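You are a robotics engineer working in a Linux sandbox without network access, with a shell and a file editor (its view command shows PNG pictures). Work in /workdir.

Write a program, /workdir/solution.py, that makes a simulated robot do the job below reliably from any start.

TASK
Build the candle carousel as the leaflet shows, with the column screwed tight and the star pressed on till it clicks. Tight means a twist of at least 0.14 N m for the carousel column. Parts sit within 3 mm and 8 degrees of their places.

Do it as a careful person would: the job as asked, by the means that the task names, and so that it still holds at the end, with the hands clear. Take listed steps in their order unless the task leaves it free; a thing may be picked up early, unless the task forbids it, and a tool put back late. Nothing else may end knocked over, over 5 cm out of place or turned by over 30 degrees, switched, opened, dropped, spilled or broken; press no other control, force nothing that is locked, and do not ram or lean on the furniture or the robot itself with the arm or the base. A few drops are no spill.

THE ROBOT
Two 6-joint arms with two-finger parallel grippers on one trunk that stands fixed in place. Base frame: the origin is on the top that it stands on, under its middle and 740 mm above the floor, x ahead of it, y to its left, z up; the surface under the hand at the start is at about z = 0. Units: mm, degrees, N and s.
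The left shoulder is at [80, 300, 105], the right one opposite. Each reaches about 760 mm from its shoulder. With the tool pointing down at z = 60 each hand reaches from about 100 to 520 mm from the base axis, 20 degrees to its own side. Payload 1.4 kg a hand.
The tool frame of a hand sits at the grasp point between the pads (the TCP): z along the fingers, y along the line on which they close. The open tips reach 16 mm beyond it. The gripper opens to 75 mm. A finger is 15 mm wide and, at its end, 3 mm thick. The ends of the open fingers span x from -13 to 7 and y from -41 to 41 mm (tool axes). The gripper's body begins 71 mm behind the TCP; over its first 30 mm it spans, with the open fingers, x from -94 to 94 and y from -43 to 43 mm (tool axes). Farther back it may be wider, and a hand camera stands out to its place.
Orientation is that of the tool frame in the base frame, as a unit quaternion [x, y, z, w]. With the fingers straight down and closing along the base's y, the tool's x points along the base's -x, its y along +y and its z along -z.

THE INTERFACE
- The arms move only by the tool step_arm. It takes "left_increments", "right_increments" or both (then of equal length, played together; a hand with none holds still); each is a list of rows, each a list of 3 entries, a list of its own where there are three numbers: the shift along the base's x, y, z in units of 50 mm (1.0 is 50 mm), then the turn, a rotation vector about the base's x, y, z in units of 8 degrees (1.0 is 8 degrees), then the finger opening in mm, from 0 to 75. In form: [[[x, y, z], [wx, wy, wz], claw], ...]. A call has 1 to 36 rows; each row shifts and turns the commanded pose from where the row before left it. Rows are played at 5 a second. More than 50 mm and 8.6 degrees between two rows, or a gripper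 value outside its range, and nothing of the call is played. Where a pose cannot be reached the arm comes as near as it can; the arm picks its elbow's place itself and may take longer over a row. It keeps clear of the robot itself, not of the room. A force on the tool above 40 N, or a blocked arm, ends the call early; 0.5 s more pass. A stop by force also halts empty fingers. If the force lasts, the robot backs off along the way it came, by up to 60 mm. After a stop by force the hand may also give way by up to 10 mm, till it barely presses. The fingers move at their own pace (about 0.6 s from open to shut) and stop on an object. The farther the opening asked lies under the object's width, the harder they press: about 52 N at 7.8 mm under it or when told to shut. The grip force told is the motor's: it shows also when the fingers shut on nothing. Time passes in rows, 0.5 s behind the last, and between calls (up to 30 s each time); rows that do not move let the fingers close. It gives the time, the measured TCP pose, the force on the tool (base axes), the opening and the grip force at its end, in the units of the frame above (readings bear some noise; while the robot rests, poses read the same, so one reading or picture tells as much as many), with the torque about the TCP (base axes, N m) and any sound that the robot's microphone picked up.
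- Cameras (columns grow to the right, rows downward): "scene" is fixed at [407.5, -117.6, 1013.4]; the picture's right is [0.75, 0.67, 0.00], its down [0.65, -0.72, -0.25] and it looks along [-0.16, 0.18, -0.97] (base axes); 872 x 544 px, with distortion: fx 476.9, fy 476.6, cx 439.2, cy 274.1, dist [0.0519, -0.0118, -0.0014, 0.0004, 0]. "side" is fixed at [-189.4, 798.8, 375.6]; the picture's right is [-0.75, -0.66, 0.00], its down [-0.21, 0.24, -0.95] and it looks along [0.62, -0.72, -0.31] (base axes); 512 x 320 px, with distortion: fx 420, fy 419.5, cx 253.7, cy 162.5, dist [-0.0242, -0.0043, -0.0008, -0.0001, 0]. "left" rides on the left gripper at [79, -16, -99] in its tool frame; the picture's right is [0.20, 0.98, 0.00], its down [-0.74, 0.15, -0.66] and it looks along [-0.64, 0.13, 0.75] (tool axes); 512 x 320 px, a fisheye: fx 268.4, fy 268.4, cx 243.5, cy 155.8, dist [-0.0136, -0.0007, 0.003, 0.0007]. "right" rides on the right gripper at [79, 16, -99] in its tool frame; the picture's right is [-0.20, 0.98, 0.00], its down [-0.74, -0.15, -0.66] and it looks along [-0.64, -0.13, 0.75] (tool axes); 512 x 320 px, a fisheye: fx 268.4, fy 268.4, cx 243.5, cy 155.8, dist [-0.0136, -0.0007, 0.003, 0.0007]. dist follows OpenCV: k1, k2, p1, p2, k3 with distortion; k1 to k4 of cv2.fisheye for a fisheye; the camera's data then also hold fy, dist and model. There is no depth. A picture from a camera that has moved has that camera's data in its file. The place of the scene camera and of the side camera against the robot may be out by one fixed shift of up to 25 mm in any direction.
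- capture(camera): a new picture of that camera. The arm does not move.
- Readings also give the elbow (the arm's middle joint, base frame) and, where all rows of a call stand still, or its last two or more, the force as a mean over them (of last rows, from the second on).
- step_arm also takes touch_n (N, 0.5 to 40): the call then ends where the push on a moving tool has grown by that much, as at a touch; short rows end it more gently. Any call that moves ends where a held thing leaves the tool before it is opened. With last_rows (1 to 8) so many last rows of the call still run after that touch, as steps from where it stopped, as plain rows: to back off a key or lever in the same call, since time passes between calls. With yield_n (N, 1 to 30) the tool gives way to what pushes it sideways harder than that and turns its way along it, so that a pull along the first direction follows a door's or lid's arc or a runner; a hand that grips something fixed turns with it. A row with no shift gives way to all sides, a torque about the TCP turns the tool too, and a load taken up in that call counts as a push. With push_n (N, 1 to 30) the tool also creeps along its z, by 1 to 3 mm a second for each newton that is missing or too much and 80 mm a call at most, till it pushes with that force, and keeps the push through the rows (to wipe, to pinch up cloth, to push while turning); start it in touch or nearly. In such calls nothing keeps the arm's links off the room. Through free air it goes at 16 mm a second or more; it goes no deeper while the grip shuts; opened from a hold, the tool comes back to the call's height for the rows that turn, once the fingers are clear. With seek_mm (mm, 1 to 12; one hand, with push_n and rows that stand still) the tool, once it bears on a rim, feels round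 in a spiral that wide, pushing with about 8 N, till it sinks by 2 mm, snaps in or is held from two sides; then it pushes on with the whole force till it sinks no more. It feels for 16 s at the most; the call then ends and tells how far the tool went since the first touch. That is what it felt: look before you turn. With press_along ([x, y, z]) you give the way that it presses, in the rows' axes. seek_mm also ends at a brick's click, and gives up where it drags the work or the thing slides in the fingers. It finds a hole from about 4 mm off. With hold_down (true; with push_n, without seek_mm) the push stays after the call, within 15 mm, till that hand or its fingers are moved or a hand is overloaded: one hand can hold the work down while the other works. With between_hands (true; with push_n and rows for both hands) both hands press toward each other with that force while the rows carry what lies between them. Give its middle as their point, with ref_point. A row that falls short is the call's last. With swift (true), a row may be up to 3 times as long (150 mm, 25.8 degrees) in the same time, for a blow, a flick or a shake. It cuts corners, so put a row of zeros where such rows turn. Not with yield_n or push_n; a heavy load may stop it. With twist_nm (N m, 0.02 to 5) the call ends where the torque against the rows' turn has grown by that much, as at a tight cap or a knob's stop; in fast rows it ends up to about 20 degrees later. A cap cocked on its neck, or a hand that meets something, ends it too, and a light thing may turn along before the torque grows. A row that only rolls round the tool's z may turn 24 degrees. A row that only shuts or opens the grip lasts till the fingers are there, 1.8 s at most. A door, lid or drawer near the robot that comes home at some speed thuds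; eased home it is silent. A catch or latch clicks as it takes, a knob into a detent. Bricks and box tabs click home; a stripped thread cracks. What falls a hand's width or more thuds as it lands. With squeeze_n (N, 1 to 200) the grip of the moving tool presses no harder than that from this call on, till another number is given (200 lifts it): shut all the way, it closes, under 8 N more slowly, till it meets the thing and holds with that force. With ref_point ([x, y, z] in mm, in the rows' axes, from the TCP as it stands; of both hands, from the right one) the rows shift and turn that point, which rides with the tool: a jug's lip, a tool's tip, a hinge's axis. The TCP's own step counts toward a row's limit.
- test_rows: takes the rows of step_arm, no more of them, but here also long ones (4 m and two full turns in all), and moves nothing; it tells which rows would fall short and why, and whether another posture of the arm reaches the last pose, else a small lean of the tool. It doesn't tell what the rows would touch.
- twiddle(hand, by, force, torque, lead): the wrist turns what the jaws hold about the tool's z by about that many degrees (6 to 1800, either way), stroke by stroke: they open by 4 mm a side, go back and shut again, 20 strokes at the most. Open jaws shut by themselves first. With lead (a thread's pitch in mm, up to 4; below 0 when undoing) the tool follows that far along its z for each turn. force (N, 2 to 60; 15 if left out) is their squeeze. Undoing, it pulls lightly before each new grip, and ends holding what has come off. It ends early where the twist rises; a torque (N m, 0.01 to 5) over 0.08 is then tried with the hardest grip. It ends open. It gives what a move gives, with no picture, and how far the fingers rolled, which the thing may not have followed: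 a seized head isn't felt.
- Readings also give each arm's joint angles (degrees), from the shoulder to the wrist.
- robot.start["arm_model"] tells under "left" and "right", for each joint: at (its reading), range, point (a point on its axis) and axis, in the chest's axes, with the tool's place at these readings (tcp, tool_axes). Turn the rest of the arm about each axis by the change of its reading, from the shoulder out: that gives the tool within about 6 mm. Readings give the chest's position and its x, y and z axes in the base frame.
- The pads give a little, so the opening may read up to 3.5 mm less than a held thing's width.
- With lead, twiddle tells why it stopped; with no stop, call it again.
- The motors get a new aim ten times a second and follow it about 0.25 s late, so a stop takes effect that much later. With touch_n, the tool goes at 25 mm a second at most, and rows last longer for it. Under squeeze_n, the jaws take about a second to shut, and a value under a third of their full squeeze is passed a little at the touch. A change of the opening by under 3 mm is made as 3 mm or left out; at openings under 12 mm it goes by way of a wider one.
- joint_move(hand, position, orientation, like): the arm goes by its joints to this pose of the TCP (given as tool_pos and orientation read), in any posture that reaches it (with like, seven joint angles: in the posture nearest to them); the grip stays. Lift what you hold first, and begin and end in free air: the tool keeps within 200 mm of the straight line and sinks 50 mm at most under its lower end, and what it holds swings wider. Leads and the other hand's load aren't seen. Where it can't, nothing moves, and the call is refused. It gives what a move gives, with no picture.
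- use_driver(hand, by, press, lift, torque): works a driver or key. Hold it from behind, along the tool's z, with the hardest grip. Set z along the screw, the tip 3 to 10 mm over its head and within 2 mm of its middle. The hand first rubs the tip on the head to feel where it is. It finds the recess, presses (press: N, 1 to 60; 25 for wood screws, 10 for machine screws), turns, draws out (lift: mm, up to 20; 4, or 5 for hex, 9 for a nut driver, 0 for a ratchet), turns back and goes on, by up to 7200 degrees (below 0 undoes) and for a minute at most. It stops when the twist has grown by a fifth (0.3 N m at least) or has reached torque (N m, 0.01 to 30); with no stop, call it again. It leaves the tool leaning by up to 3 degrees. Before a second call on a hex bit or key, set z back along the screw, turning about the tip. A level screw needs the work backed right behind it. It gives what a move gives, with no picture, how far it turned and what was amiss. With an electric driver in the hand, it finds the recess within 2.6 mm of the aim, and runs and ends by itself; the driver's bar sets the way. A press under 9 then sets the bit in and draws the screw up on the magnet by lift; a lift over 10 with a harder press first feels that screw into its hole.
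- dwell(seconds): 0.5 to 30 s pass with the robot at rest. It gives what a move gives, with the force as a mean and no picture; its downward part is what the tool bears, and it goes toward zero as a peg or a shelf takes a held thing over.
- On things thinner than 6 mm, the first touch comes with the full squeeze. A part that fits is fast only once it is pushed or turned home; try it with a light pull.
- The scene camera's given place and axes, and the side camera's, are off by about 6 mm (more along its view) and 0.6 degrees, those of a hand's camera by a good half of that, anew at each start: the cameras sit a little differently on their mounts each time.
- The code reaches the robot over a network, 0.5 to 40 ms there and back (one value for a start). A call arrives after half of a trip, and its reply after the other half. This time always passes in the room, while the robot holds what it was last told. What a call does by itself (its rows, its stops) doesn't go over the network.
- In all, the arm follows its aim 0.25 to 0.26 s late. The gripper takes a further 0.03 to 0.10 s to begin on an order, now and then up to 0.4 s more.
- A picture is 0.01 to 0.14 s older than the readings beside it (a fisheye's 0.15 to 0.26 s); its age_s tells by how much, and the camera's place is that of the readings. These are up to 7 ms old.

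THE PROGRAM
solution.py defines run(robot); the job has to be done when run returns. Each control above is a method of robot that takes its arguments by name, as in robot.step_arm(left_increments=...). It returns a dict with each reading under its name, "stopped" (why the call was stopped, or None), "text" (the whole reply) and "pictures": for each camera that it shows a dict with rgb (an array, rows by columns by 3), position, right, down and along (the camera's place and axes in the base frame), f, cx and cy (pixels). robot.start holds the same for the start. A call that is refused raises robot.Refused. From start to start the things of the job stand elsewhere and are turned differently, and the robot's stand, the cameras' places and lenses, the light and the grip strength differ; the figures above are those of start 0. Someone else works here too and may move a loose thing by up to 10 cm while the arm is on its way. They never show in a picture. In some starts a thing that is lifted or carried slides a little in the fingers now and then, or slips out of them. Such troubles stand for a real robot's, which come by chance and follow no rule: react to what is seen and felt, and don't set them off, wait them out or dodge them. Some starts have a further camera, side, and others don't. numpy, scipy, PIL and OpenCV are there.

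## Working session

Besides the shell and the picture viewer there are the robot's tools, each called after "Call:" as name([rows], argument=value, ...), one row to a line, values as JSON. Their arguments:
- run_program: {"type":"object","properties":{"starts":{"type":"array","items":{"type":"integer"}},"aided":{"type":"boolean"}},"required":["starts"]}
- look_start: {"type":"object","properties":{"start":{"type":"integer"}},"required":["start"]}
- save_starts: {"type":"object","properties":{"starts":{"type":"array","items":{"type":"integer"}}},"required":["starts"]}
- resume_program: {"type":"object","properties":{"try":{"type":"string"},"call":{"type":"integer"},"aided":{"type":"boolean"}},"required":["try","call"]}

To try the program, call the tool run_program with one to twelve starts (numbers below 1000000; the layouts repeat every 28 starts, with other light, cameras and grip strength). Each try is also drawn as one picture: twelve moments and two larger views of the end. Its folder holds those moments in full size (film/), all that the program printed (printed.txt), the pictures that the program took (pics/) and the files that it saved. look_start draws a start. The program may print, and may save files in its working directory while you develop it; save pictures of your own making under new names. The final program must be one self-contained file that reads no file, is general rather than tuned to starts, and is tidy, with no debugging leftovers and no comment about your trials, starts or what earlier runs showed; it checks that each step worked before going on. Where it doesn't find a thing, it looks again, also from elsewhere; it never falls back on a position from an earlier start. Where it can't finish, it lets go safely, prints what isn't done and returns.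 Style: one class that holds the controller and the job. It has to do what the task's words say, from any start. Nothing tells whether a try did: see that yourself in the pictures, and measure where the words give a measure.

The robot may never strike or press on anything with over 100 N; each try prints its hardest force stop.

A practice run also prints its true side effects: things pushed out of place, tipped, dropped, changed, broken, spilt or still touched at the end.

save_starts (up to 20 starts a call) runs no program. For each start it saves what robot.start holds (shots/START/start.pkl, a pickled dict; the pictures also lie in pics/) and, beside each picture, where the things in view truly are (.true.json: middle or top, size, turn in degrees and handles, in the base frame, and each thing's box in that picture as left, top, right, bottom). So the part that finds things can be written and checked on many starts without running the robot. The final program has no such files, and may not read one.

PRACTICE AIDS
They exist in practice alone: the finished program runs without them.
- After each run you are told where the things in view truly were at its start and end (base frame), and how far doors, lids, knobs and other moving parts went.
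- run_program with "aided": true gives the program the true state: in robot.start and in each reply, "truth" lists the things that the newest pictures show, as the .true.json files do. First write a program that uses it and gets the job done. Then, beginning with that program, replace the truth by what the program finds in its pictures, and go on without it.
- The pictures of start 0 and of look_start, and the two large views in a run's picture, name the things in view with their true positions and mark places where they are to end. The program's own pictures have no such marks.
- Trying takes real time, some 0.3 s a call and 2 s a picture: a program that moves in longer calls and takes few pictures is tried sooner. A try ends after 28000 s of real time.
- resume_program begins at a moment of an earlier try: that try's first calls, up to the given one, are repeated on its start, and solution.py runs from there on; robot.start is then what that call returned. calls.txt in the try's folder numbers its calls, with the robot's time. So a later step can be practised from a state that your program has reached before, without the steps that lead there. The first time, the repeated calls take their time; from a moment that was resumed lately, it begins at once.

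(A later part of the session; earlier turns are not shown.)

```bash
cd /workdir && ls -la . src dev && wc -l src/* dev/*
```

```text
.:
total 156
drwxr-xr-x 10 agent agent  4096 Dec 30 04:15 .
drwxr-xr-x 22 root  root   4096 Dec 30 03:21 ..
drwxr-xr-x  2 agent agent  4096 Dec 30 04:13 __pycache__
-rw-r--r--  1 agent agent 33607 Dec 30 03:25 all_truth.txt
drwxr-xr-x  3 agent agent  4096 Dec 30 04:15 dev
-rwxr-xr-x  1 agent agent   118 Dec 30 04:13 mk.sh
-rwxr-xr-x  1 agent agent   374 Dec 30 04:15 ov.sh
drwxr-xr-x  2 agent agent  4096 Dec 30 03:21 pics
drwxr-xr-x 11 agent agent  4096 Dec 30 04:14 runs
drwxr-xr-x 30 agent agent  4096 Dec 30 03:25 shots
-rw-r--r--  1 agent agent 68311 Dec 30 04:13 solution.py
drwxr-xr-x  2 agent agent  4096 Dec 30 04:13 src
drwxr-xr-x  3 agent agent  4096 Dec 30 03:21 start0
drwxr-xr-x  3 agent agent  4096 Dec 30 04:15 tmp

dev:
total 92
drwxr-xr-x  3 agent agent 4096 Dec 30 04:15 .
drwxr-xr-x 10 agent agent 4096 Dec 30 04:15 ..
drwxr-xr-x  2 agent agent 4096 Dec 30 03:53 __pycache__
-rw-r--r--  1 agent agent 5525 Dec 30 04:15 devhooks.py
-rw-r--r--  1 agent agent  651 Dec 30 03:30 e1.py
-rw-r--r--  1 agent agent 1957 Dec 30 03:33 e2.py
-rw-r--r--  1 agent agent 1834 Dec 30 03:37 e3.py
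-rw-r--r--  1 agent agent 1905 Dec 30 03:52 e4.py
-rw-r--r--  1 agent agent 1424 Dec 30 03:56 e5.py
-rw-r--r--  1 agent agent 1522 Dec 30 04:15 fake.py
-rw-r--r--  1 agent agent 3736 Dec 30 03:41 fitfinger.py
-rw-r--r--  1 agent agent 5413 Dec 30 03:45 fitshape.py
-rw-r--r--  1 agent agent 5040 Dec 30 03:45 geo0.py
-rw-r--r--  1 agent agent 1828 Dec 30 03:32 kin.py
-rw-r--r--  1 agent agent 2253 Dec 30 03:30 lib0.py
-rw-r--r--  1 agent agent 2690 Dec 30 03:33 lib1.py
-rw-r--r--  1 agent agent  685 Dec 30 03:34 sheet.py
-rw-r--r--  1 agent agent  671 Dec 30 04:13 t_col.py
-rw-r--r--  1 agent agent 7783 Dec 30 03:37 vis0.py

src:
total 80
drwxr-xr-x  2 agent agent  4096 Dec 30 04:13 .
drwxr-xr-x 10 agent agent  4096 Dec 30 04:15 ..
-rw-r--r--  1 agent agent 14250 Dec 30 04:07 a_geometry.py
-rw-r--r--  1 agent agent  6017 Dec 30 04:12 b_parts.py
-rw-r--r--  1 agent agent 13462 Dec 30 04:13 c_see.py
-rw-r--r--  1 agent agent 13007 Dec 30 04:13 d_move.py
-rw-r--r--  1 agent agent  3363 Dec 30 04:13 e_find.py
-rw-r--r--  1 agent agent 12046 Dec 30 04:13 f_job.py
    321 src/a_geometry.py
    104 src/b_parts.py
    233 src/c_see.py
    219 src/d_move.py
     63 src/e_find.py
    222 src/f_job.py
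      0 dev/__pycache__
     82 dev/devhooks.py
     16 dev/e1.py
     44 dev/e2.py
     34 dev/e3.py
     35 dev/e4.py
     27 dev/e5.py
     24 dev/fake.py
     67 dev/fitfinger.py
     81 dev/fitshape.py
     72 dev/geo0.py
     38 dev/kin.py
     40 dev/lib0.py
     47 dev/lib1.py
     11 dev/sheet.py
     14 dev/t_col.py
    143 dev/vis0.py
   1937 totalwc: dev/__pycache__: Is a directory
```

```bash
cd /workdir && cat src/a_geometry.py src/b_parts.py
```

```text
"""Builds the candle carousel with two soft arms, guided by their cameras.

Every part has an edge model. One Kalman filter holds the poses of the parts, the mounts of the
cameras and the errors of the arms, and every picture updates it. One hand brings a part while the
other watches from the side, so that the part is lined up with its seat before it is lowered.
Units: mm, degrees, N.
"""
from itertools import product
from types import SimpleNamespace as Record

import cv2
import numpy as np
from scipy.spatial import ConvexHull, cKDTree
from scipy.spatial.transform import Rotation

RAD = np.pi / 180
UP = np.array([0.0, 0.0, 1.0])


# ---------------------------------------------------------------- rigid motions

def rot(vector):
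    """Rotation matrices of rotation vectors."""
    vector = np.asarray(vector, float) * RAD
    if vector.ndim == 1:
        return cv2.Rodrigues(vector)[0]
    return Rotation.from_rotvec(vector.reshape(-1, 3)).as_matrix().reshape(vector.shape + (3,))


def rotvec(R):
    return Rotation.from_matrix(R).as_rotvec() / RAD


def frame(position=(0, 0, 0), R=np.eye(3)):
    position = np.asarray(position, float)
    T = np.zeros(np.broadcast_shapes(position.shape[:-1], R.shape[:-2]) + (4, 4))
    T[..., :3, :3], T[..., :3, 3], T[..., 3, 3] = R, position, 1
    return T


def turn(angles, axis=UP):
    """Frames turned about an axis through the origin."""
    return frame(R=rot(np.multiply.outer(np.asarray(angles, float), axis)))


def inv(T):
    R = np.swapaxes(T[..., :3, :3], -1, -2)
    return frame(-(R @ T[..., :3, 3:])[..., 0], R)


def carry(T, points):
    """Points of a frame (or of several), given in its parent."""
    points = np.asarray(points, float)
    moved = np.atleast_2d(points) @ np.swapaxes(T[..., :3, :3], -1, -2) + T[..., None, :3, 3]
    return moved[..., 0, :] if points.ndim == 1 else moved


def nudge(T, change):
    """A frame shifted, and turned about its own origin, in its parent's axes."""
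    return frame(T[:3, 3] + change[:3], rot(change[3:]) @ T[:3, :3])


def norm(v):
    return np.linalg.norm(v, axis=-1)


def unit(v):
    return v / np.maximum(norm(v), 1e-9)[..., None]


def skew(v):
    return np.array([[0, -v[2], v[1]], [v[2], 0, -v[0]], [-v[1], v[0], 0]])


def angle(axis, a, b):
    """The angle from a to b about an axis."""
    return np.arctan2(np.cross(a, b) @ axis, np.sum(a * b, -1) - (a @ axis) * (b @ axis)) / RAD


def swing(a, b):
    """The least rotation that turns the direction a into b."""
    normal = np.cross(a, b)
    return rot(unit(normal) * np.arctan2(norm(normal), a @ b) / RAD)


def wrap(angles, period=360):
    return (angles + period / 2) % period - period / 2


def spread(counts):
    """For items cut into so many pieces: each piece's item and its place in it, from 0 to 1."""
    counts = np.maximum(counts, 1).astype(int)
    item = np.repeat(np.arange(len(counts)), counts)
    return item, (np.arange(len(item)) - (np.cumsum(counts) - counts)[item] + 0.5) / counts[item]


def grid(*axes):
    return np.stack(np.meshgrid(*axes, indexing="ij"), -1).reshape(-1, len(axes)).astype(float)


# ---------------------------------------------------------------- shapes and their edges

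def shape(lathes=(), plates=(), blocks=(), lines=()):
    """A body of upright turned profiles (x, y, [(r, z), ...]) and plates (outline, thickness).

    Blocks (clouds of corners) only hide what is behind them, and lines (a, b) are only seen.
    """
    cones, rings, skin = [], [], []
    lines, blocks = [(a, b, (0, 0, 0)) for a, b in lines], list(blocks)
    for x, y, profile in lathes:
        P = np.array(profile, float)
        normals = unit(np.diff(P, axis=0))[:, ::-1] * [1, -1]
        cones += [[x, y, *a, *b, *n] for a, b, n in zip(P, P[1:], normals)]
        corners = unit(np.vstack([normals[:1], normals]) + np.vstack([normals, normals[-1:]]))
        rings += [[x, y, *p, *n] for p, n in zip(P, corners) if p[0] > 0]
        i, t = spread(norm(np.diff(P, axis=0)) / 7 + 0.5)
        r, z = np.vstack([P, P[i] + t[:, None] * (P[i + 1] - P[i])]).T
        i, t = spread(r + 3)
        skin.append(np.c_[x + r[i] * np.cos(2 * np.pi * t), y + r[i] * np.sin(2 * np.pi * t), z[i]])
    for outline, thick in plates:
        P, thick = np.array(outline, float), np.array(thick, float)
        middle = P.mean(0)
        for a, b in zip(P, np.roll(P, -1, 0)):
            out = unit(np.cross(b - a, thick))
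            out *= np.sign(out @ (a - middle))
            lines.append((a + thick, b + thick, unit(out + unit(thick))))
            if norm(thick) > 2:
                lines += [(a, b, unit(out - unit(thick))), (a, a + thick, unit(a - middle))]
            corners = np.array([a, b, middle] if len(P) == 10 else P)
            if len(P) == 10 or (a == P[0]).all():
                blocks.append(np.vstack([corners, corners + thick]))
    lines = np.array(lines, float).reshape(-1, 3, 3)
    i, t = spread(norm(lines[:, 1] - lines[:, 0]) / 7 + 1)
    skin = np.vstack(skin + [lines[:, 0], lines[i, 0] + t[:, None] * (lines[i, 1] - lines[i, 0])])
    bounds = np.vstack([skin] + blocks)
    middle = (bounds.min(0) + bounds.max(0)) / 2
    return Record(cones=np.reshape(cones, (-1, 8)), rings=np.reshape(rings, (-1, 6)), lines=lines,
                  hulls=[np.unique(ConvexHull(b).equations.round(5), axis=0) for b in blocks],
                  skin=skin, middle=middle, radius=norm(bounds - middle).max())


def hidden(body, eye, points):
    """Which points the body hides from the eye (all in the body's frame)."""
    ray = points - eye
    along = np.clip(ray @ (body.middle - eye) / np.sum(ray * ray, 1), 0, 1)
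    near = norm(eye + along[:, None] * ray - body.middle) < body.radius
    if not near.any():
        return near
    ray, hit = ray[near], False
    if len(body.cones):
        x, y, r0, z0, r1, z1 = body.cones[:, :6].T
        rise = np.where(abs(z1 - z0) < 0.02, 0.02, z1 - z0)
        slope = (r1 - r0) / rise
        ex, ey, k0, k1 = eye[0] - x, eye[1] - y, r0 + slope * (eye[2] - z0), slope * ray[:, 2:]
        a = ray[:, :1] ** 2 + ray[:, 1:2] ** 2 - k1 ** 2 + 1e-9
        b = ex * ray[:, :1] + ey * ray[:, 1:2] - k0 * k1
        square = b * b - a * (ex ** 2 + ey ** 2 - k0 ** 2)
        root = np.sqrt(np.maximum(square, 0))
        for t in ((-b - root) / a, (-b + root) / a):
            u = (eye[2] + t * ray[:, 2:] - z0) / rise
            hit = hit | ((square > 0) & (t > 0) & (t < 1) & (u >= 0) & (u <= 1)).any(1)
    for planes in body.hulls:
        speed = ray @ planes[:, :3].T + 1e-9
        t = -(planes[:, :3] @ eye + planes[:, 3]) / speed
        enter, leave = np.where(speed < 0, t, 0).max(1), np.where(speed > 0, t, 1).min(1)
        hit = hit | (np.maximum(enter, 0) < np.minimum(leave, 1))
    near[near] = hit
    return near


def outline(body, eye, step):
    """Points, tangents and outward normals of the body's creases and of its contour from the eye."""
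    edges = []
    if len(body.rings):
        i, t = spread(np.maximum(2 * np.pi * body.rings[:, 2] / step, 4))
        x, y, r, z, nr, nz = body.rings[i].T
        c, s = np.cos(2 * np.pi * t), np.sin(2 * np.pi * t)
        edges.append(([x + r * c, y + r * s, z], [-s, c, 0 * s], [nr * c, nr * s, nz]))
        x, y, r0, z0, r1, z1, nr, nz = body.cones[body.cones[:, 6] > 0.01].T
        ex, ey, dr, dz = eye[0] - x, eye[1] - y, r1 - r0, z1 - z0
        graze = (nr * r0 - nz * (eye[2] - z0)) / nr / (np.hypot(ex, ey) + 1e-6)
        seen = np.flatnonzero(abs(graze) < 1)
        i, t = spread(np.round(np.hypot(dr, dz)[seen] / step))
        i = seen[i]
        for side in (-1, 1):
            bearing = np.arctan2(ey, ex)[i] + side * np.arccos(graze[i])
            c, s, r = np.cos(bearing), np.sin(bearing), r0[i] + t * dr[i]
            edges.append(([x[i] + r * c, y[i] + r * s, z0[i] + t * dz[i]],
                          [dr[i] * c, dr[i] * s, dz[i]], [nr[i] * c, nr[i] * s, nz[i]]))
    if len(body.lines):
        a, b, normal = body.lines.transpose(1, 0, 2)
        i, t = spread(np.round(norm(b - a) / step))
        edges.append(((a[i] + t[:, None] * (b - a)[i]).T, (b - a)[i].T, normal[i].T))
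    points, tangents, normals = np.concatenate(edges, axis=2).transpose(0, 2, 1)
    return points, unit(tangents), normals


# ---------------------------------------------------------------- pictures

def project(picture, points):
    """The pixels of points given in the camera's frame."""
    x, y, z = np.moveaxis(points, -1, 0)
    k = picture["dist"]
    if picture["model"] == "fisheye":
        r = np.hypot(x, y) + 1e-9
        t = np.arctan2(r, z)
        t2 = np.minimum(t * t, 2)
        scale = t * (1 + t2 * (k[0] + t2 * (k[1] + t2 * (k[2] + t2 * k[3])))) / r
        a, b = x * scale, y * scale
    else:
        x, y = x / np.maximum(z, 1), y / np.maximum(z, 1)
        r2 = np.minimum(x * x + y * y, 2)
        scale = 1 + r2 * (k[0] + r2 * (k[1] + r2 * k[4]))
        a = x * scale + 2 * k[2] * x * y + k[3] * (r2 + 2 * x * x)
        b = y * scale + 2 * k[3] * x * y + k[2] * (r2 + 2 * y * y)
    return np.stack([picture["f"] * a + picture["cx"], picture["fy"] * b + picture["cy"]], -1)


def inside(picture, pixels, border=4):
    return ((pixels > border) & (pixels < np.array(picture["rgb"].shape[1::-1]) - border - 1)).all(-1)


def match(image, pixels, normals, reach):
    """For each edge point: how far along its normal the likeliest edge lies, and how clear it is."""
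    offsets = np.arange(-np.ceil(2.5 * reach + 1), np.ceil(2.5 * reach + 1) + 0.1, 0.5)
    strip = 0
    for side in (-1, 0, 1):
        spots = (pixels + side * normals[:, ::-1] * [1, -1])[:, None] + offsets[:, None] * normals[:, None]
        strip = strip + cv2.remap(image, spots.astype(np.float32), None, cv2.INTER_LINEAR,
                                  borderMode=cv2.BORDER_REPLICATE) / 3
    slope = norm(strip[:, 3:] - strip[:, :-3])
    a, b, c = slope[:, :-2], slope[:, 1:-1], slope[:, 2:]
    peak = (b >= a) & (b > c)
    place = offsets[2:-3] + 0.25 + 0.25 * (a - c) / np.minimum(a - 2 * b + c, -1e-6) * peak
    clear = peak * b * b / (b * b + 20 ** 2)
    best = np.arange(len(b)), (clear * b ** 0.3 * np.exp(-0.5 * (place / reach) ** 2)).argmax(1)
    return place[best], clear[best] * np.exp(-0.25 * (place[best] / reach) ** 2)


def edge_maps(image):
    """How clearly each pixel lies on an edge, for twelve directions of its normal."""
    gx, gy = (cv2.Sobel(image, cv2.CV_32F, *order, scale=1 / 8) for order in ((1, 0), (0, 1)))
    xx, yy, xy = (gx * gx).sum(2), (gy * gy).sum(2), (gx * gy).sum(2)
    maps = []
    for direction in np.arange(12) * np.pi / 12:
        c, s = float(np.cos(direction)), float(np.sin(direction))
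        across = c * c * xx + s * s * yy + 2 * c * s * xy
        maps.append(cv2.GaussianBlur((across / (xx + yy + 1e-3)) ** 5 * across / (across + 64), (0, 0), 1.3))
    return np.array(maps)


# ---------------------------------------------------------------- the arms

def chain(arm, q):
    """How far each of the six links has moved from its place at zero angles."""
    q = np.asarray(q, float)[..., None, None] * RAD
    R = np.eye(3) + np.sin(q) * arm.skews + (1 - np.cos(q)) * arm.skews @ arm.skews
    links = frame(arm.points - (R @ arm.points[..., None])[..., 0], R)
    for i in range(1, 6):
        links[..., i, :, :] = links[..., i - 1, :, :] @ links[..., i, :, :]
    return links


def forward(arm, q):
    """The tool's pose, and a point on each joint's axis and its direction."""
    links = chain(arm, q)
    R = links[..., :3, :3]
    return (links[..., 5, :, :] @ arm.tool, (R @ arm.points[..., None])[..., 0] + links[..., :3, 3],
            (R @ arm.axes[..., None])[..., 0])


def inverse(arm, T):
    """The joint angles of tool poses, elbow up; the elbow's is out of range where they are too far."""
    P, A = arm.points, arm.axes

    def turned(joint, angles, v):
        return (rot(angles[..., None] * A[joint]) @ v[..., None])[..., 0]

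    centre = P[5] + A[5] * ((P[4] - P[5]) @ A[5])
    motion = T @ inv(arm.tool)
    wrist = carry(motion, centre) - P[0]
    q0 = angle(A[0], np.array([1.0, 0, 0]), wrist)
    roll = turned(0, -q0, motion[..., :3, :3] @ A[5])
    q4 = np.arccos(np.clip(roll @ A[5], -1, 1)) / RAD
    pitch = angle(A[1], turned(4, q4, A[5]), roll)
    span = turned(0, -q0, wrist) + P[0] - P[1] - turned(1, pitch, centre - P[3])
    upper, lower = P[2] - P[1], P[3] - P[2]
    cosine = (norm(span) ** 2 - upper @ upper - lower @ lower) / (2 * norm(upper) * norm(lower))
    q2 = np.arccos(np.clip(cosine, -1, 1)) / RAD - angle(A[1], upper, lower)
    q1 = angle(A[1], upper + turned(2, q2, lower), span)
    across = turned(4, -q4, turned(1, -pitch, turned(0, -q0, motion[..., :3, :3] @ A[4])))
    return np.stack([q0, q1, np.where(cosine < 0.95, q2, -90), wrap(pitch - q1 - q2), q4,
                     angle(A[5], A[4], across)], -1)


def jacobian(arm, q, point):
    """How a point riding with the tool shifts and turns for one degree of each joint."""
    _, points, axes = forward(arm, q)
    return np.vstack([np.cross(axes, point - points).T * RAD, axes.T])


def loads(arm, q):
    """Roughly the torques (N m) that the arm's weight puts on its joints."""
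    tool, points, axes = forward(arm, q)
    masses = ((1, 1.3, points[..., 1:3, :].mean(-2)), (2, 1.0, points[..., 2:4, :].mean(-2)),
              (3, 0.5, points[..., 4, :]), (5, 0.9, carry(tool, (-40, 0, -110))))
    return sum((np.arange(6) <= link) * np.sum(np.cross(UP, at[..., None, :] - points) * axes, -1) * mass / 102
               for link, mass, at in masses)


def arm_from(model, chest):
    """An arm's geometry at zero angles, in the base frame."""
    real = [0, 1, 3, 4, 5, 6]
    u, _, v = np.linalg.svd(np.transpose(model["tool_axes"]))
    axes = unit(np.array(model["axis"])[real])
    arm = Record(points=np.array(model["point"])[real] + chest, axes=axes,
                 skews=np.array([skew(a) for a in axes]), tool=frame(np.add(model["tcp"], chest), u @ v))
    tool, points, axes = forward(arm, -np.array(model["at"])[real])
    return Record(points=points, axes=axes, skews=np.array([skew(a) for a in axes]), tool=tool,
                  limits=np.array(model["range"], float)[real].T)


# ---------------------------------------------------------------- the hand

FINGER_EDGES = (((5.2, 0.42, 16.37), (6.44, 2.53, 14.89), (6.67, 7.37, -12.56), (6.74, 24.85, -54.47),
                 (6.51, 24.97, -61.84), (6.1, 4.5, -61.61)),
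                ((4.98, 0.56, 16.05), (6.5, 2.47, 14.92), (6.24, 7.46, -11.51), (6.06, 23.16, -48.85),
                 (4.49, 24.98, -62.42)))
FINGER_BACKS = (((-9.49, 0.07, 13.43), (-53.83, 2.3, -45)), ((-6.83, 0.3, 14.69), (-56.31, 2.09, -45)))
FINGER_BALLS = np.array([(x, y, z, r) for xs, y, z, r in (
    ((3, -4), 1.5, 12.5, 3.8), ((1.5, -10), 2.5, 3, 5.5), ((0, -10, -20), 3.5, -8, 7), ((-2, -16, -31), 6, -22, 9),
    ((-4, -24, -44), 9, -38, 12), ((-7, -30, -52, -72), 12, -60, 15)) for x in xs])
PALM_BALLS = np.array([(x, y, -88, 24) for x in (-74, -44, -14) for y in (-27, 0, 27)]
                      + [(-44, 0, -125, 35), (-44, 0, -166, 36)])
CAMERA_BALLS = np.array([(82, 16, -102, 14), (58, 14, -106, 8), (38, 12, -108, 8), (18, 10, -110, 8)])
MOUNTS = {"left": frame((79, -16.25, -99.7), rot((-34.33, -27.97, 74.69))),
          "right": frame((78.8, 16.25, -98.8), rot((-29.51, -36.21, 96.8)))}
PAD = np.array([0.0, 0.0, 12.0])
FRICTION = np.array([0.3, 0.75, 0.65, 0.6, 0.4, 0.4])
SCATTER = np.array([0.15, 0.22, 0.28, 0.22, 0.16, 0.16])
BACKLASH = np.array([0.17, 0.09, 0.1, 0.12, 0.15, 0.15])


def gripper(side, opening):
    """The fingers and the palm, with the edges that the hand's own camera sees of them."""
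    lines, blocks = [], [grid((-94, 8), (-48, 48), (-61, -101)), grid((-76, -12), (-32, 32), (-101, -200))]
    for sign, edge, back in zip((side, -side), FINGER_EDGES, FINGER_BACKS):
        def placed(points):
            return (np.array(points) + (0, opening / 2, 0)) * (1, sign, 1)
        lines += zip(placed(edge), placed(edge[1:]))
        if sign != side or opening > 44:
            lines += zip(placed([edge[0], back[0]]), placed(back))
        waist = grid((7.5, -31), (-0.7, 8.5), (-12,))
        blocks += [placed(np.vstack([waist, grid((7.5, -9.5), (-0.7, 3.5), (17,))])),
                   placed(np.vstack([waist, grid((7.5, -82), (0, 26), (-72,)), grid((7.5, -62), (26,), (-50,))]))]
    return shape(blocks=blocks, lines=lines)


def pointing(azimuth, tilt):
    """The tool pointing down, then tilted forward, then turned to an azimuth."""
    return turn(azimuth) @ turn(180 - np.asarray(tilt), (0, 1, 0))


# ---------------------------------------------------------------- the things

def polar(radius, bearing):
    return radius * np.cos(bearing * RAD), radius * np.sin(bearing * RAD)


def tube(outer, height):
    return 0, 0, [(4.3, 0), (outer, 0), (outer, height), (4.3, height), (4.3, 0)]


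def slab(x, y, thick):
    return [(-x, -y, 0), (x, -y, 0), (x, y, 0), (-x, y, 0)], (0, 0, thick)


def vane(bearing):
    R = rot((0, 0, bearing)) @ rot((25, 0, 0))
    corners = np.array([(9, -3, 0), (56, -13, 0), (62, 0, 0), (56, 13, 0), (9, 3, 0)])
    return corners @ R.T + (0, 0, 6.6), 0.8 * R[:, 2]


def kind(body, period=15, hold=None, width=None, rests=(0,), clear=0.4):
    """period: the turn after which it looks the same; hold: the lowest height that a finger may take;
    width: between the pads; rests: the tilts in which it can lie; clear: the share of edges to be seen."""
    return Record(body=body, period=period, hold=hold, width=width, rests=rests, clear=clear)


CUPS = [polar(62, bearing) for bearing in (45, 135, 225, 315)]
STAR = [(x, -2.2, 30.7 + z) for k in range(10) for z, x in [polar(7.6 if k % 2 else 17.3, 36 * k)]]
MAT = [(np.sign(x) * 376 + x, np.sign(y) * 126 + y, 0)
       for x, y in (polar(24, corner + part) for corner in (0, 90, 180, 270) for part in (1, 30, 60, 89))]
KINDS = {
    "mat": kind(shape(plates=[(np.add(MAT, (0, 0, 7.5)), (0, 0, 0.5))]), 180),
    "leaflet": kind(shape(plates=[([(-210, -96, 0), (-210, 96, 0), (-210, 30, 265)], (420, 0, 0))]), 360),
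    "rack": kind(shape([(x, 0, [(14, 4.4), (14, 20), (9.8, 20), (9.8, 4.4)]) for x in (-66, -22, 22, 66)],
                       [slab(85, 24, 4.4)]), 180),
    "dish": kind(shape([(0, 0, [(0, 0), (79.6, 0), (86.1, 13.2), (82.9, 13.2), (79, 8.1), (18, 8.1), (15, 14.1),
                                (3.9, 14.1), (3.9, 25), (2.9, 26), (0, 26)])]
                       + [(x, y, [(11.4, 8.2), (11.4, 26.2), (9.6, 26.2), (8, 23.9), (8, 8.1)]) for x, y in CUPS]), 90),
    "column": kind(shape([(0, 0, [(0, 0), (14, 0), (14, 14), (7.7, 22.7), (7.7, 49.7), (12.5, 56.3), (12.5, 87.5),
                                  (8.7, 95.6), (8.7, 100), (3.8, 100), (3.8, 176.3), (2.2, 178), (0, 178)])]),
                   hold=128, width=8, rests=(0, 91)),
    "candle": kind(shape([(0, 0, [(0, 0), (7.5, 0), (7.5, 68), (2.5, 76), (0, 76)])]),
                   hold=46, width=15, rests=(0, 90)),
    "yoke": kind(shape([tube(11, 20)] + [(x, 0, [(4.7, 3.1), (4.7, 17.7), (2.1, 17.7), (2.1, 27.7), (0.8, 29), (0, 29)])
                                         for x in (-50, 50)], [slab(56, 6, 3.1)]),
                 180, hold=6.5, width=22, rests=(0, 90)),
    "bell": kind(shape([(0, 0, [(0, 0), (19, 0), (15.2, 9.5), (7, 14), (7, 24), (2.5, 24), (2.5, 5)])]),
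                 hold=15, width=14, rests=(0, 117)),
    "collar": kind(shape([tube(9, 22)]), hold=7, width=18, rests=(0, 90)),
    "wheel": kind(shape([tube(10, 24)], [vane(45 * k) for k in range(8)]), 45, hold=12, width=20),
    "star": kind(shape([(0, 0, [(4, 0), (9, 0), (9, 14), (3.6, 23), (0, 23)])], [(STAR, (0, 4.4, 0))]),
                 180, hold=2, width=18, rests=(100, 0)),
}


def grips(kind, tilts=(-20, -10, 0, 10, 20, 28, 35, 42, 50, 58, 66, 74, 82, 90)):
    """Tool poses in a part's frame, with the pads on its axis, by tilt and by azimuth."""
    tilts = np.array(tilts, float)
    drop = np.maximum(6.5 * np.sin(tilts * RAD), -7.5 * np.sin(tilts * RAD)) + 4 * np.cos(tilts * RAD)
    return (frame(np.outer(kind.hold + drop, UP))[:, None] @ pointing(np.arange(0, 360, 15)[None], tilts[:, None])
            @ frame(-PAD))
```

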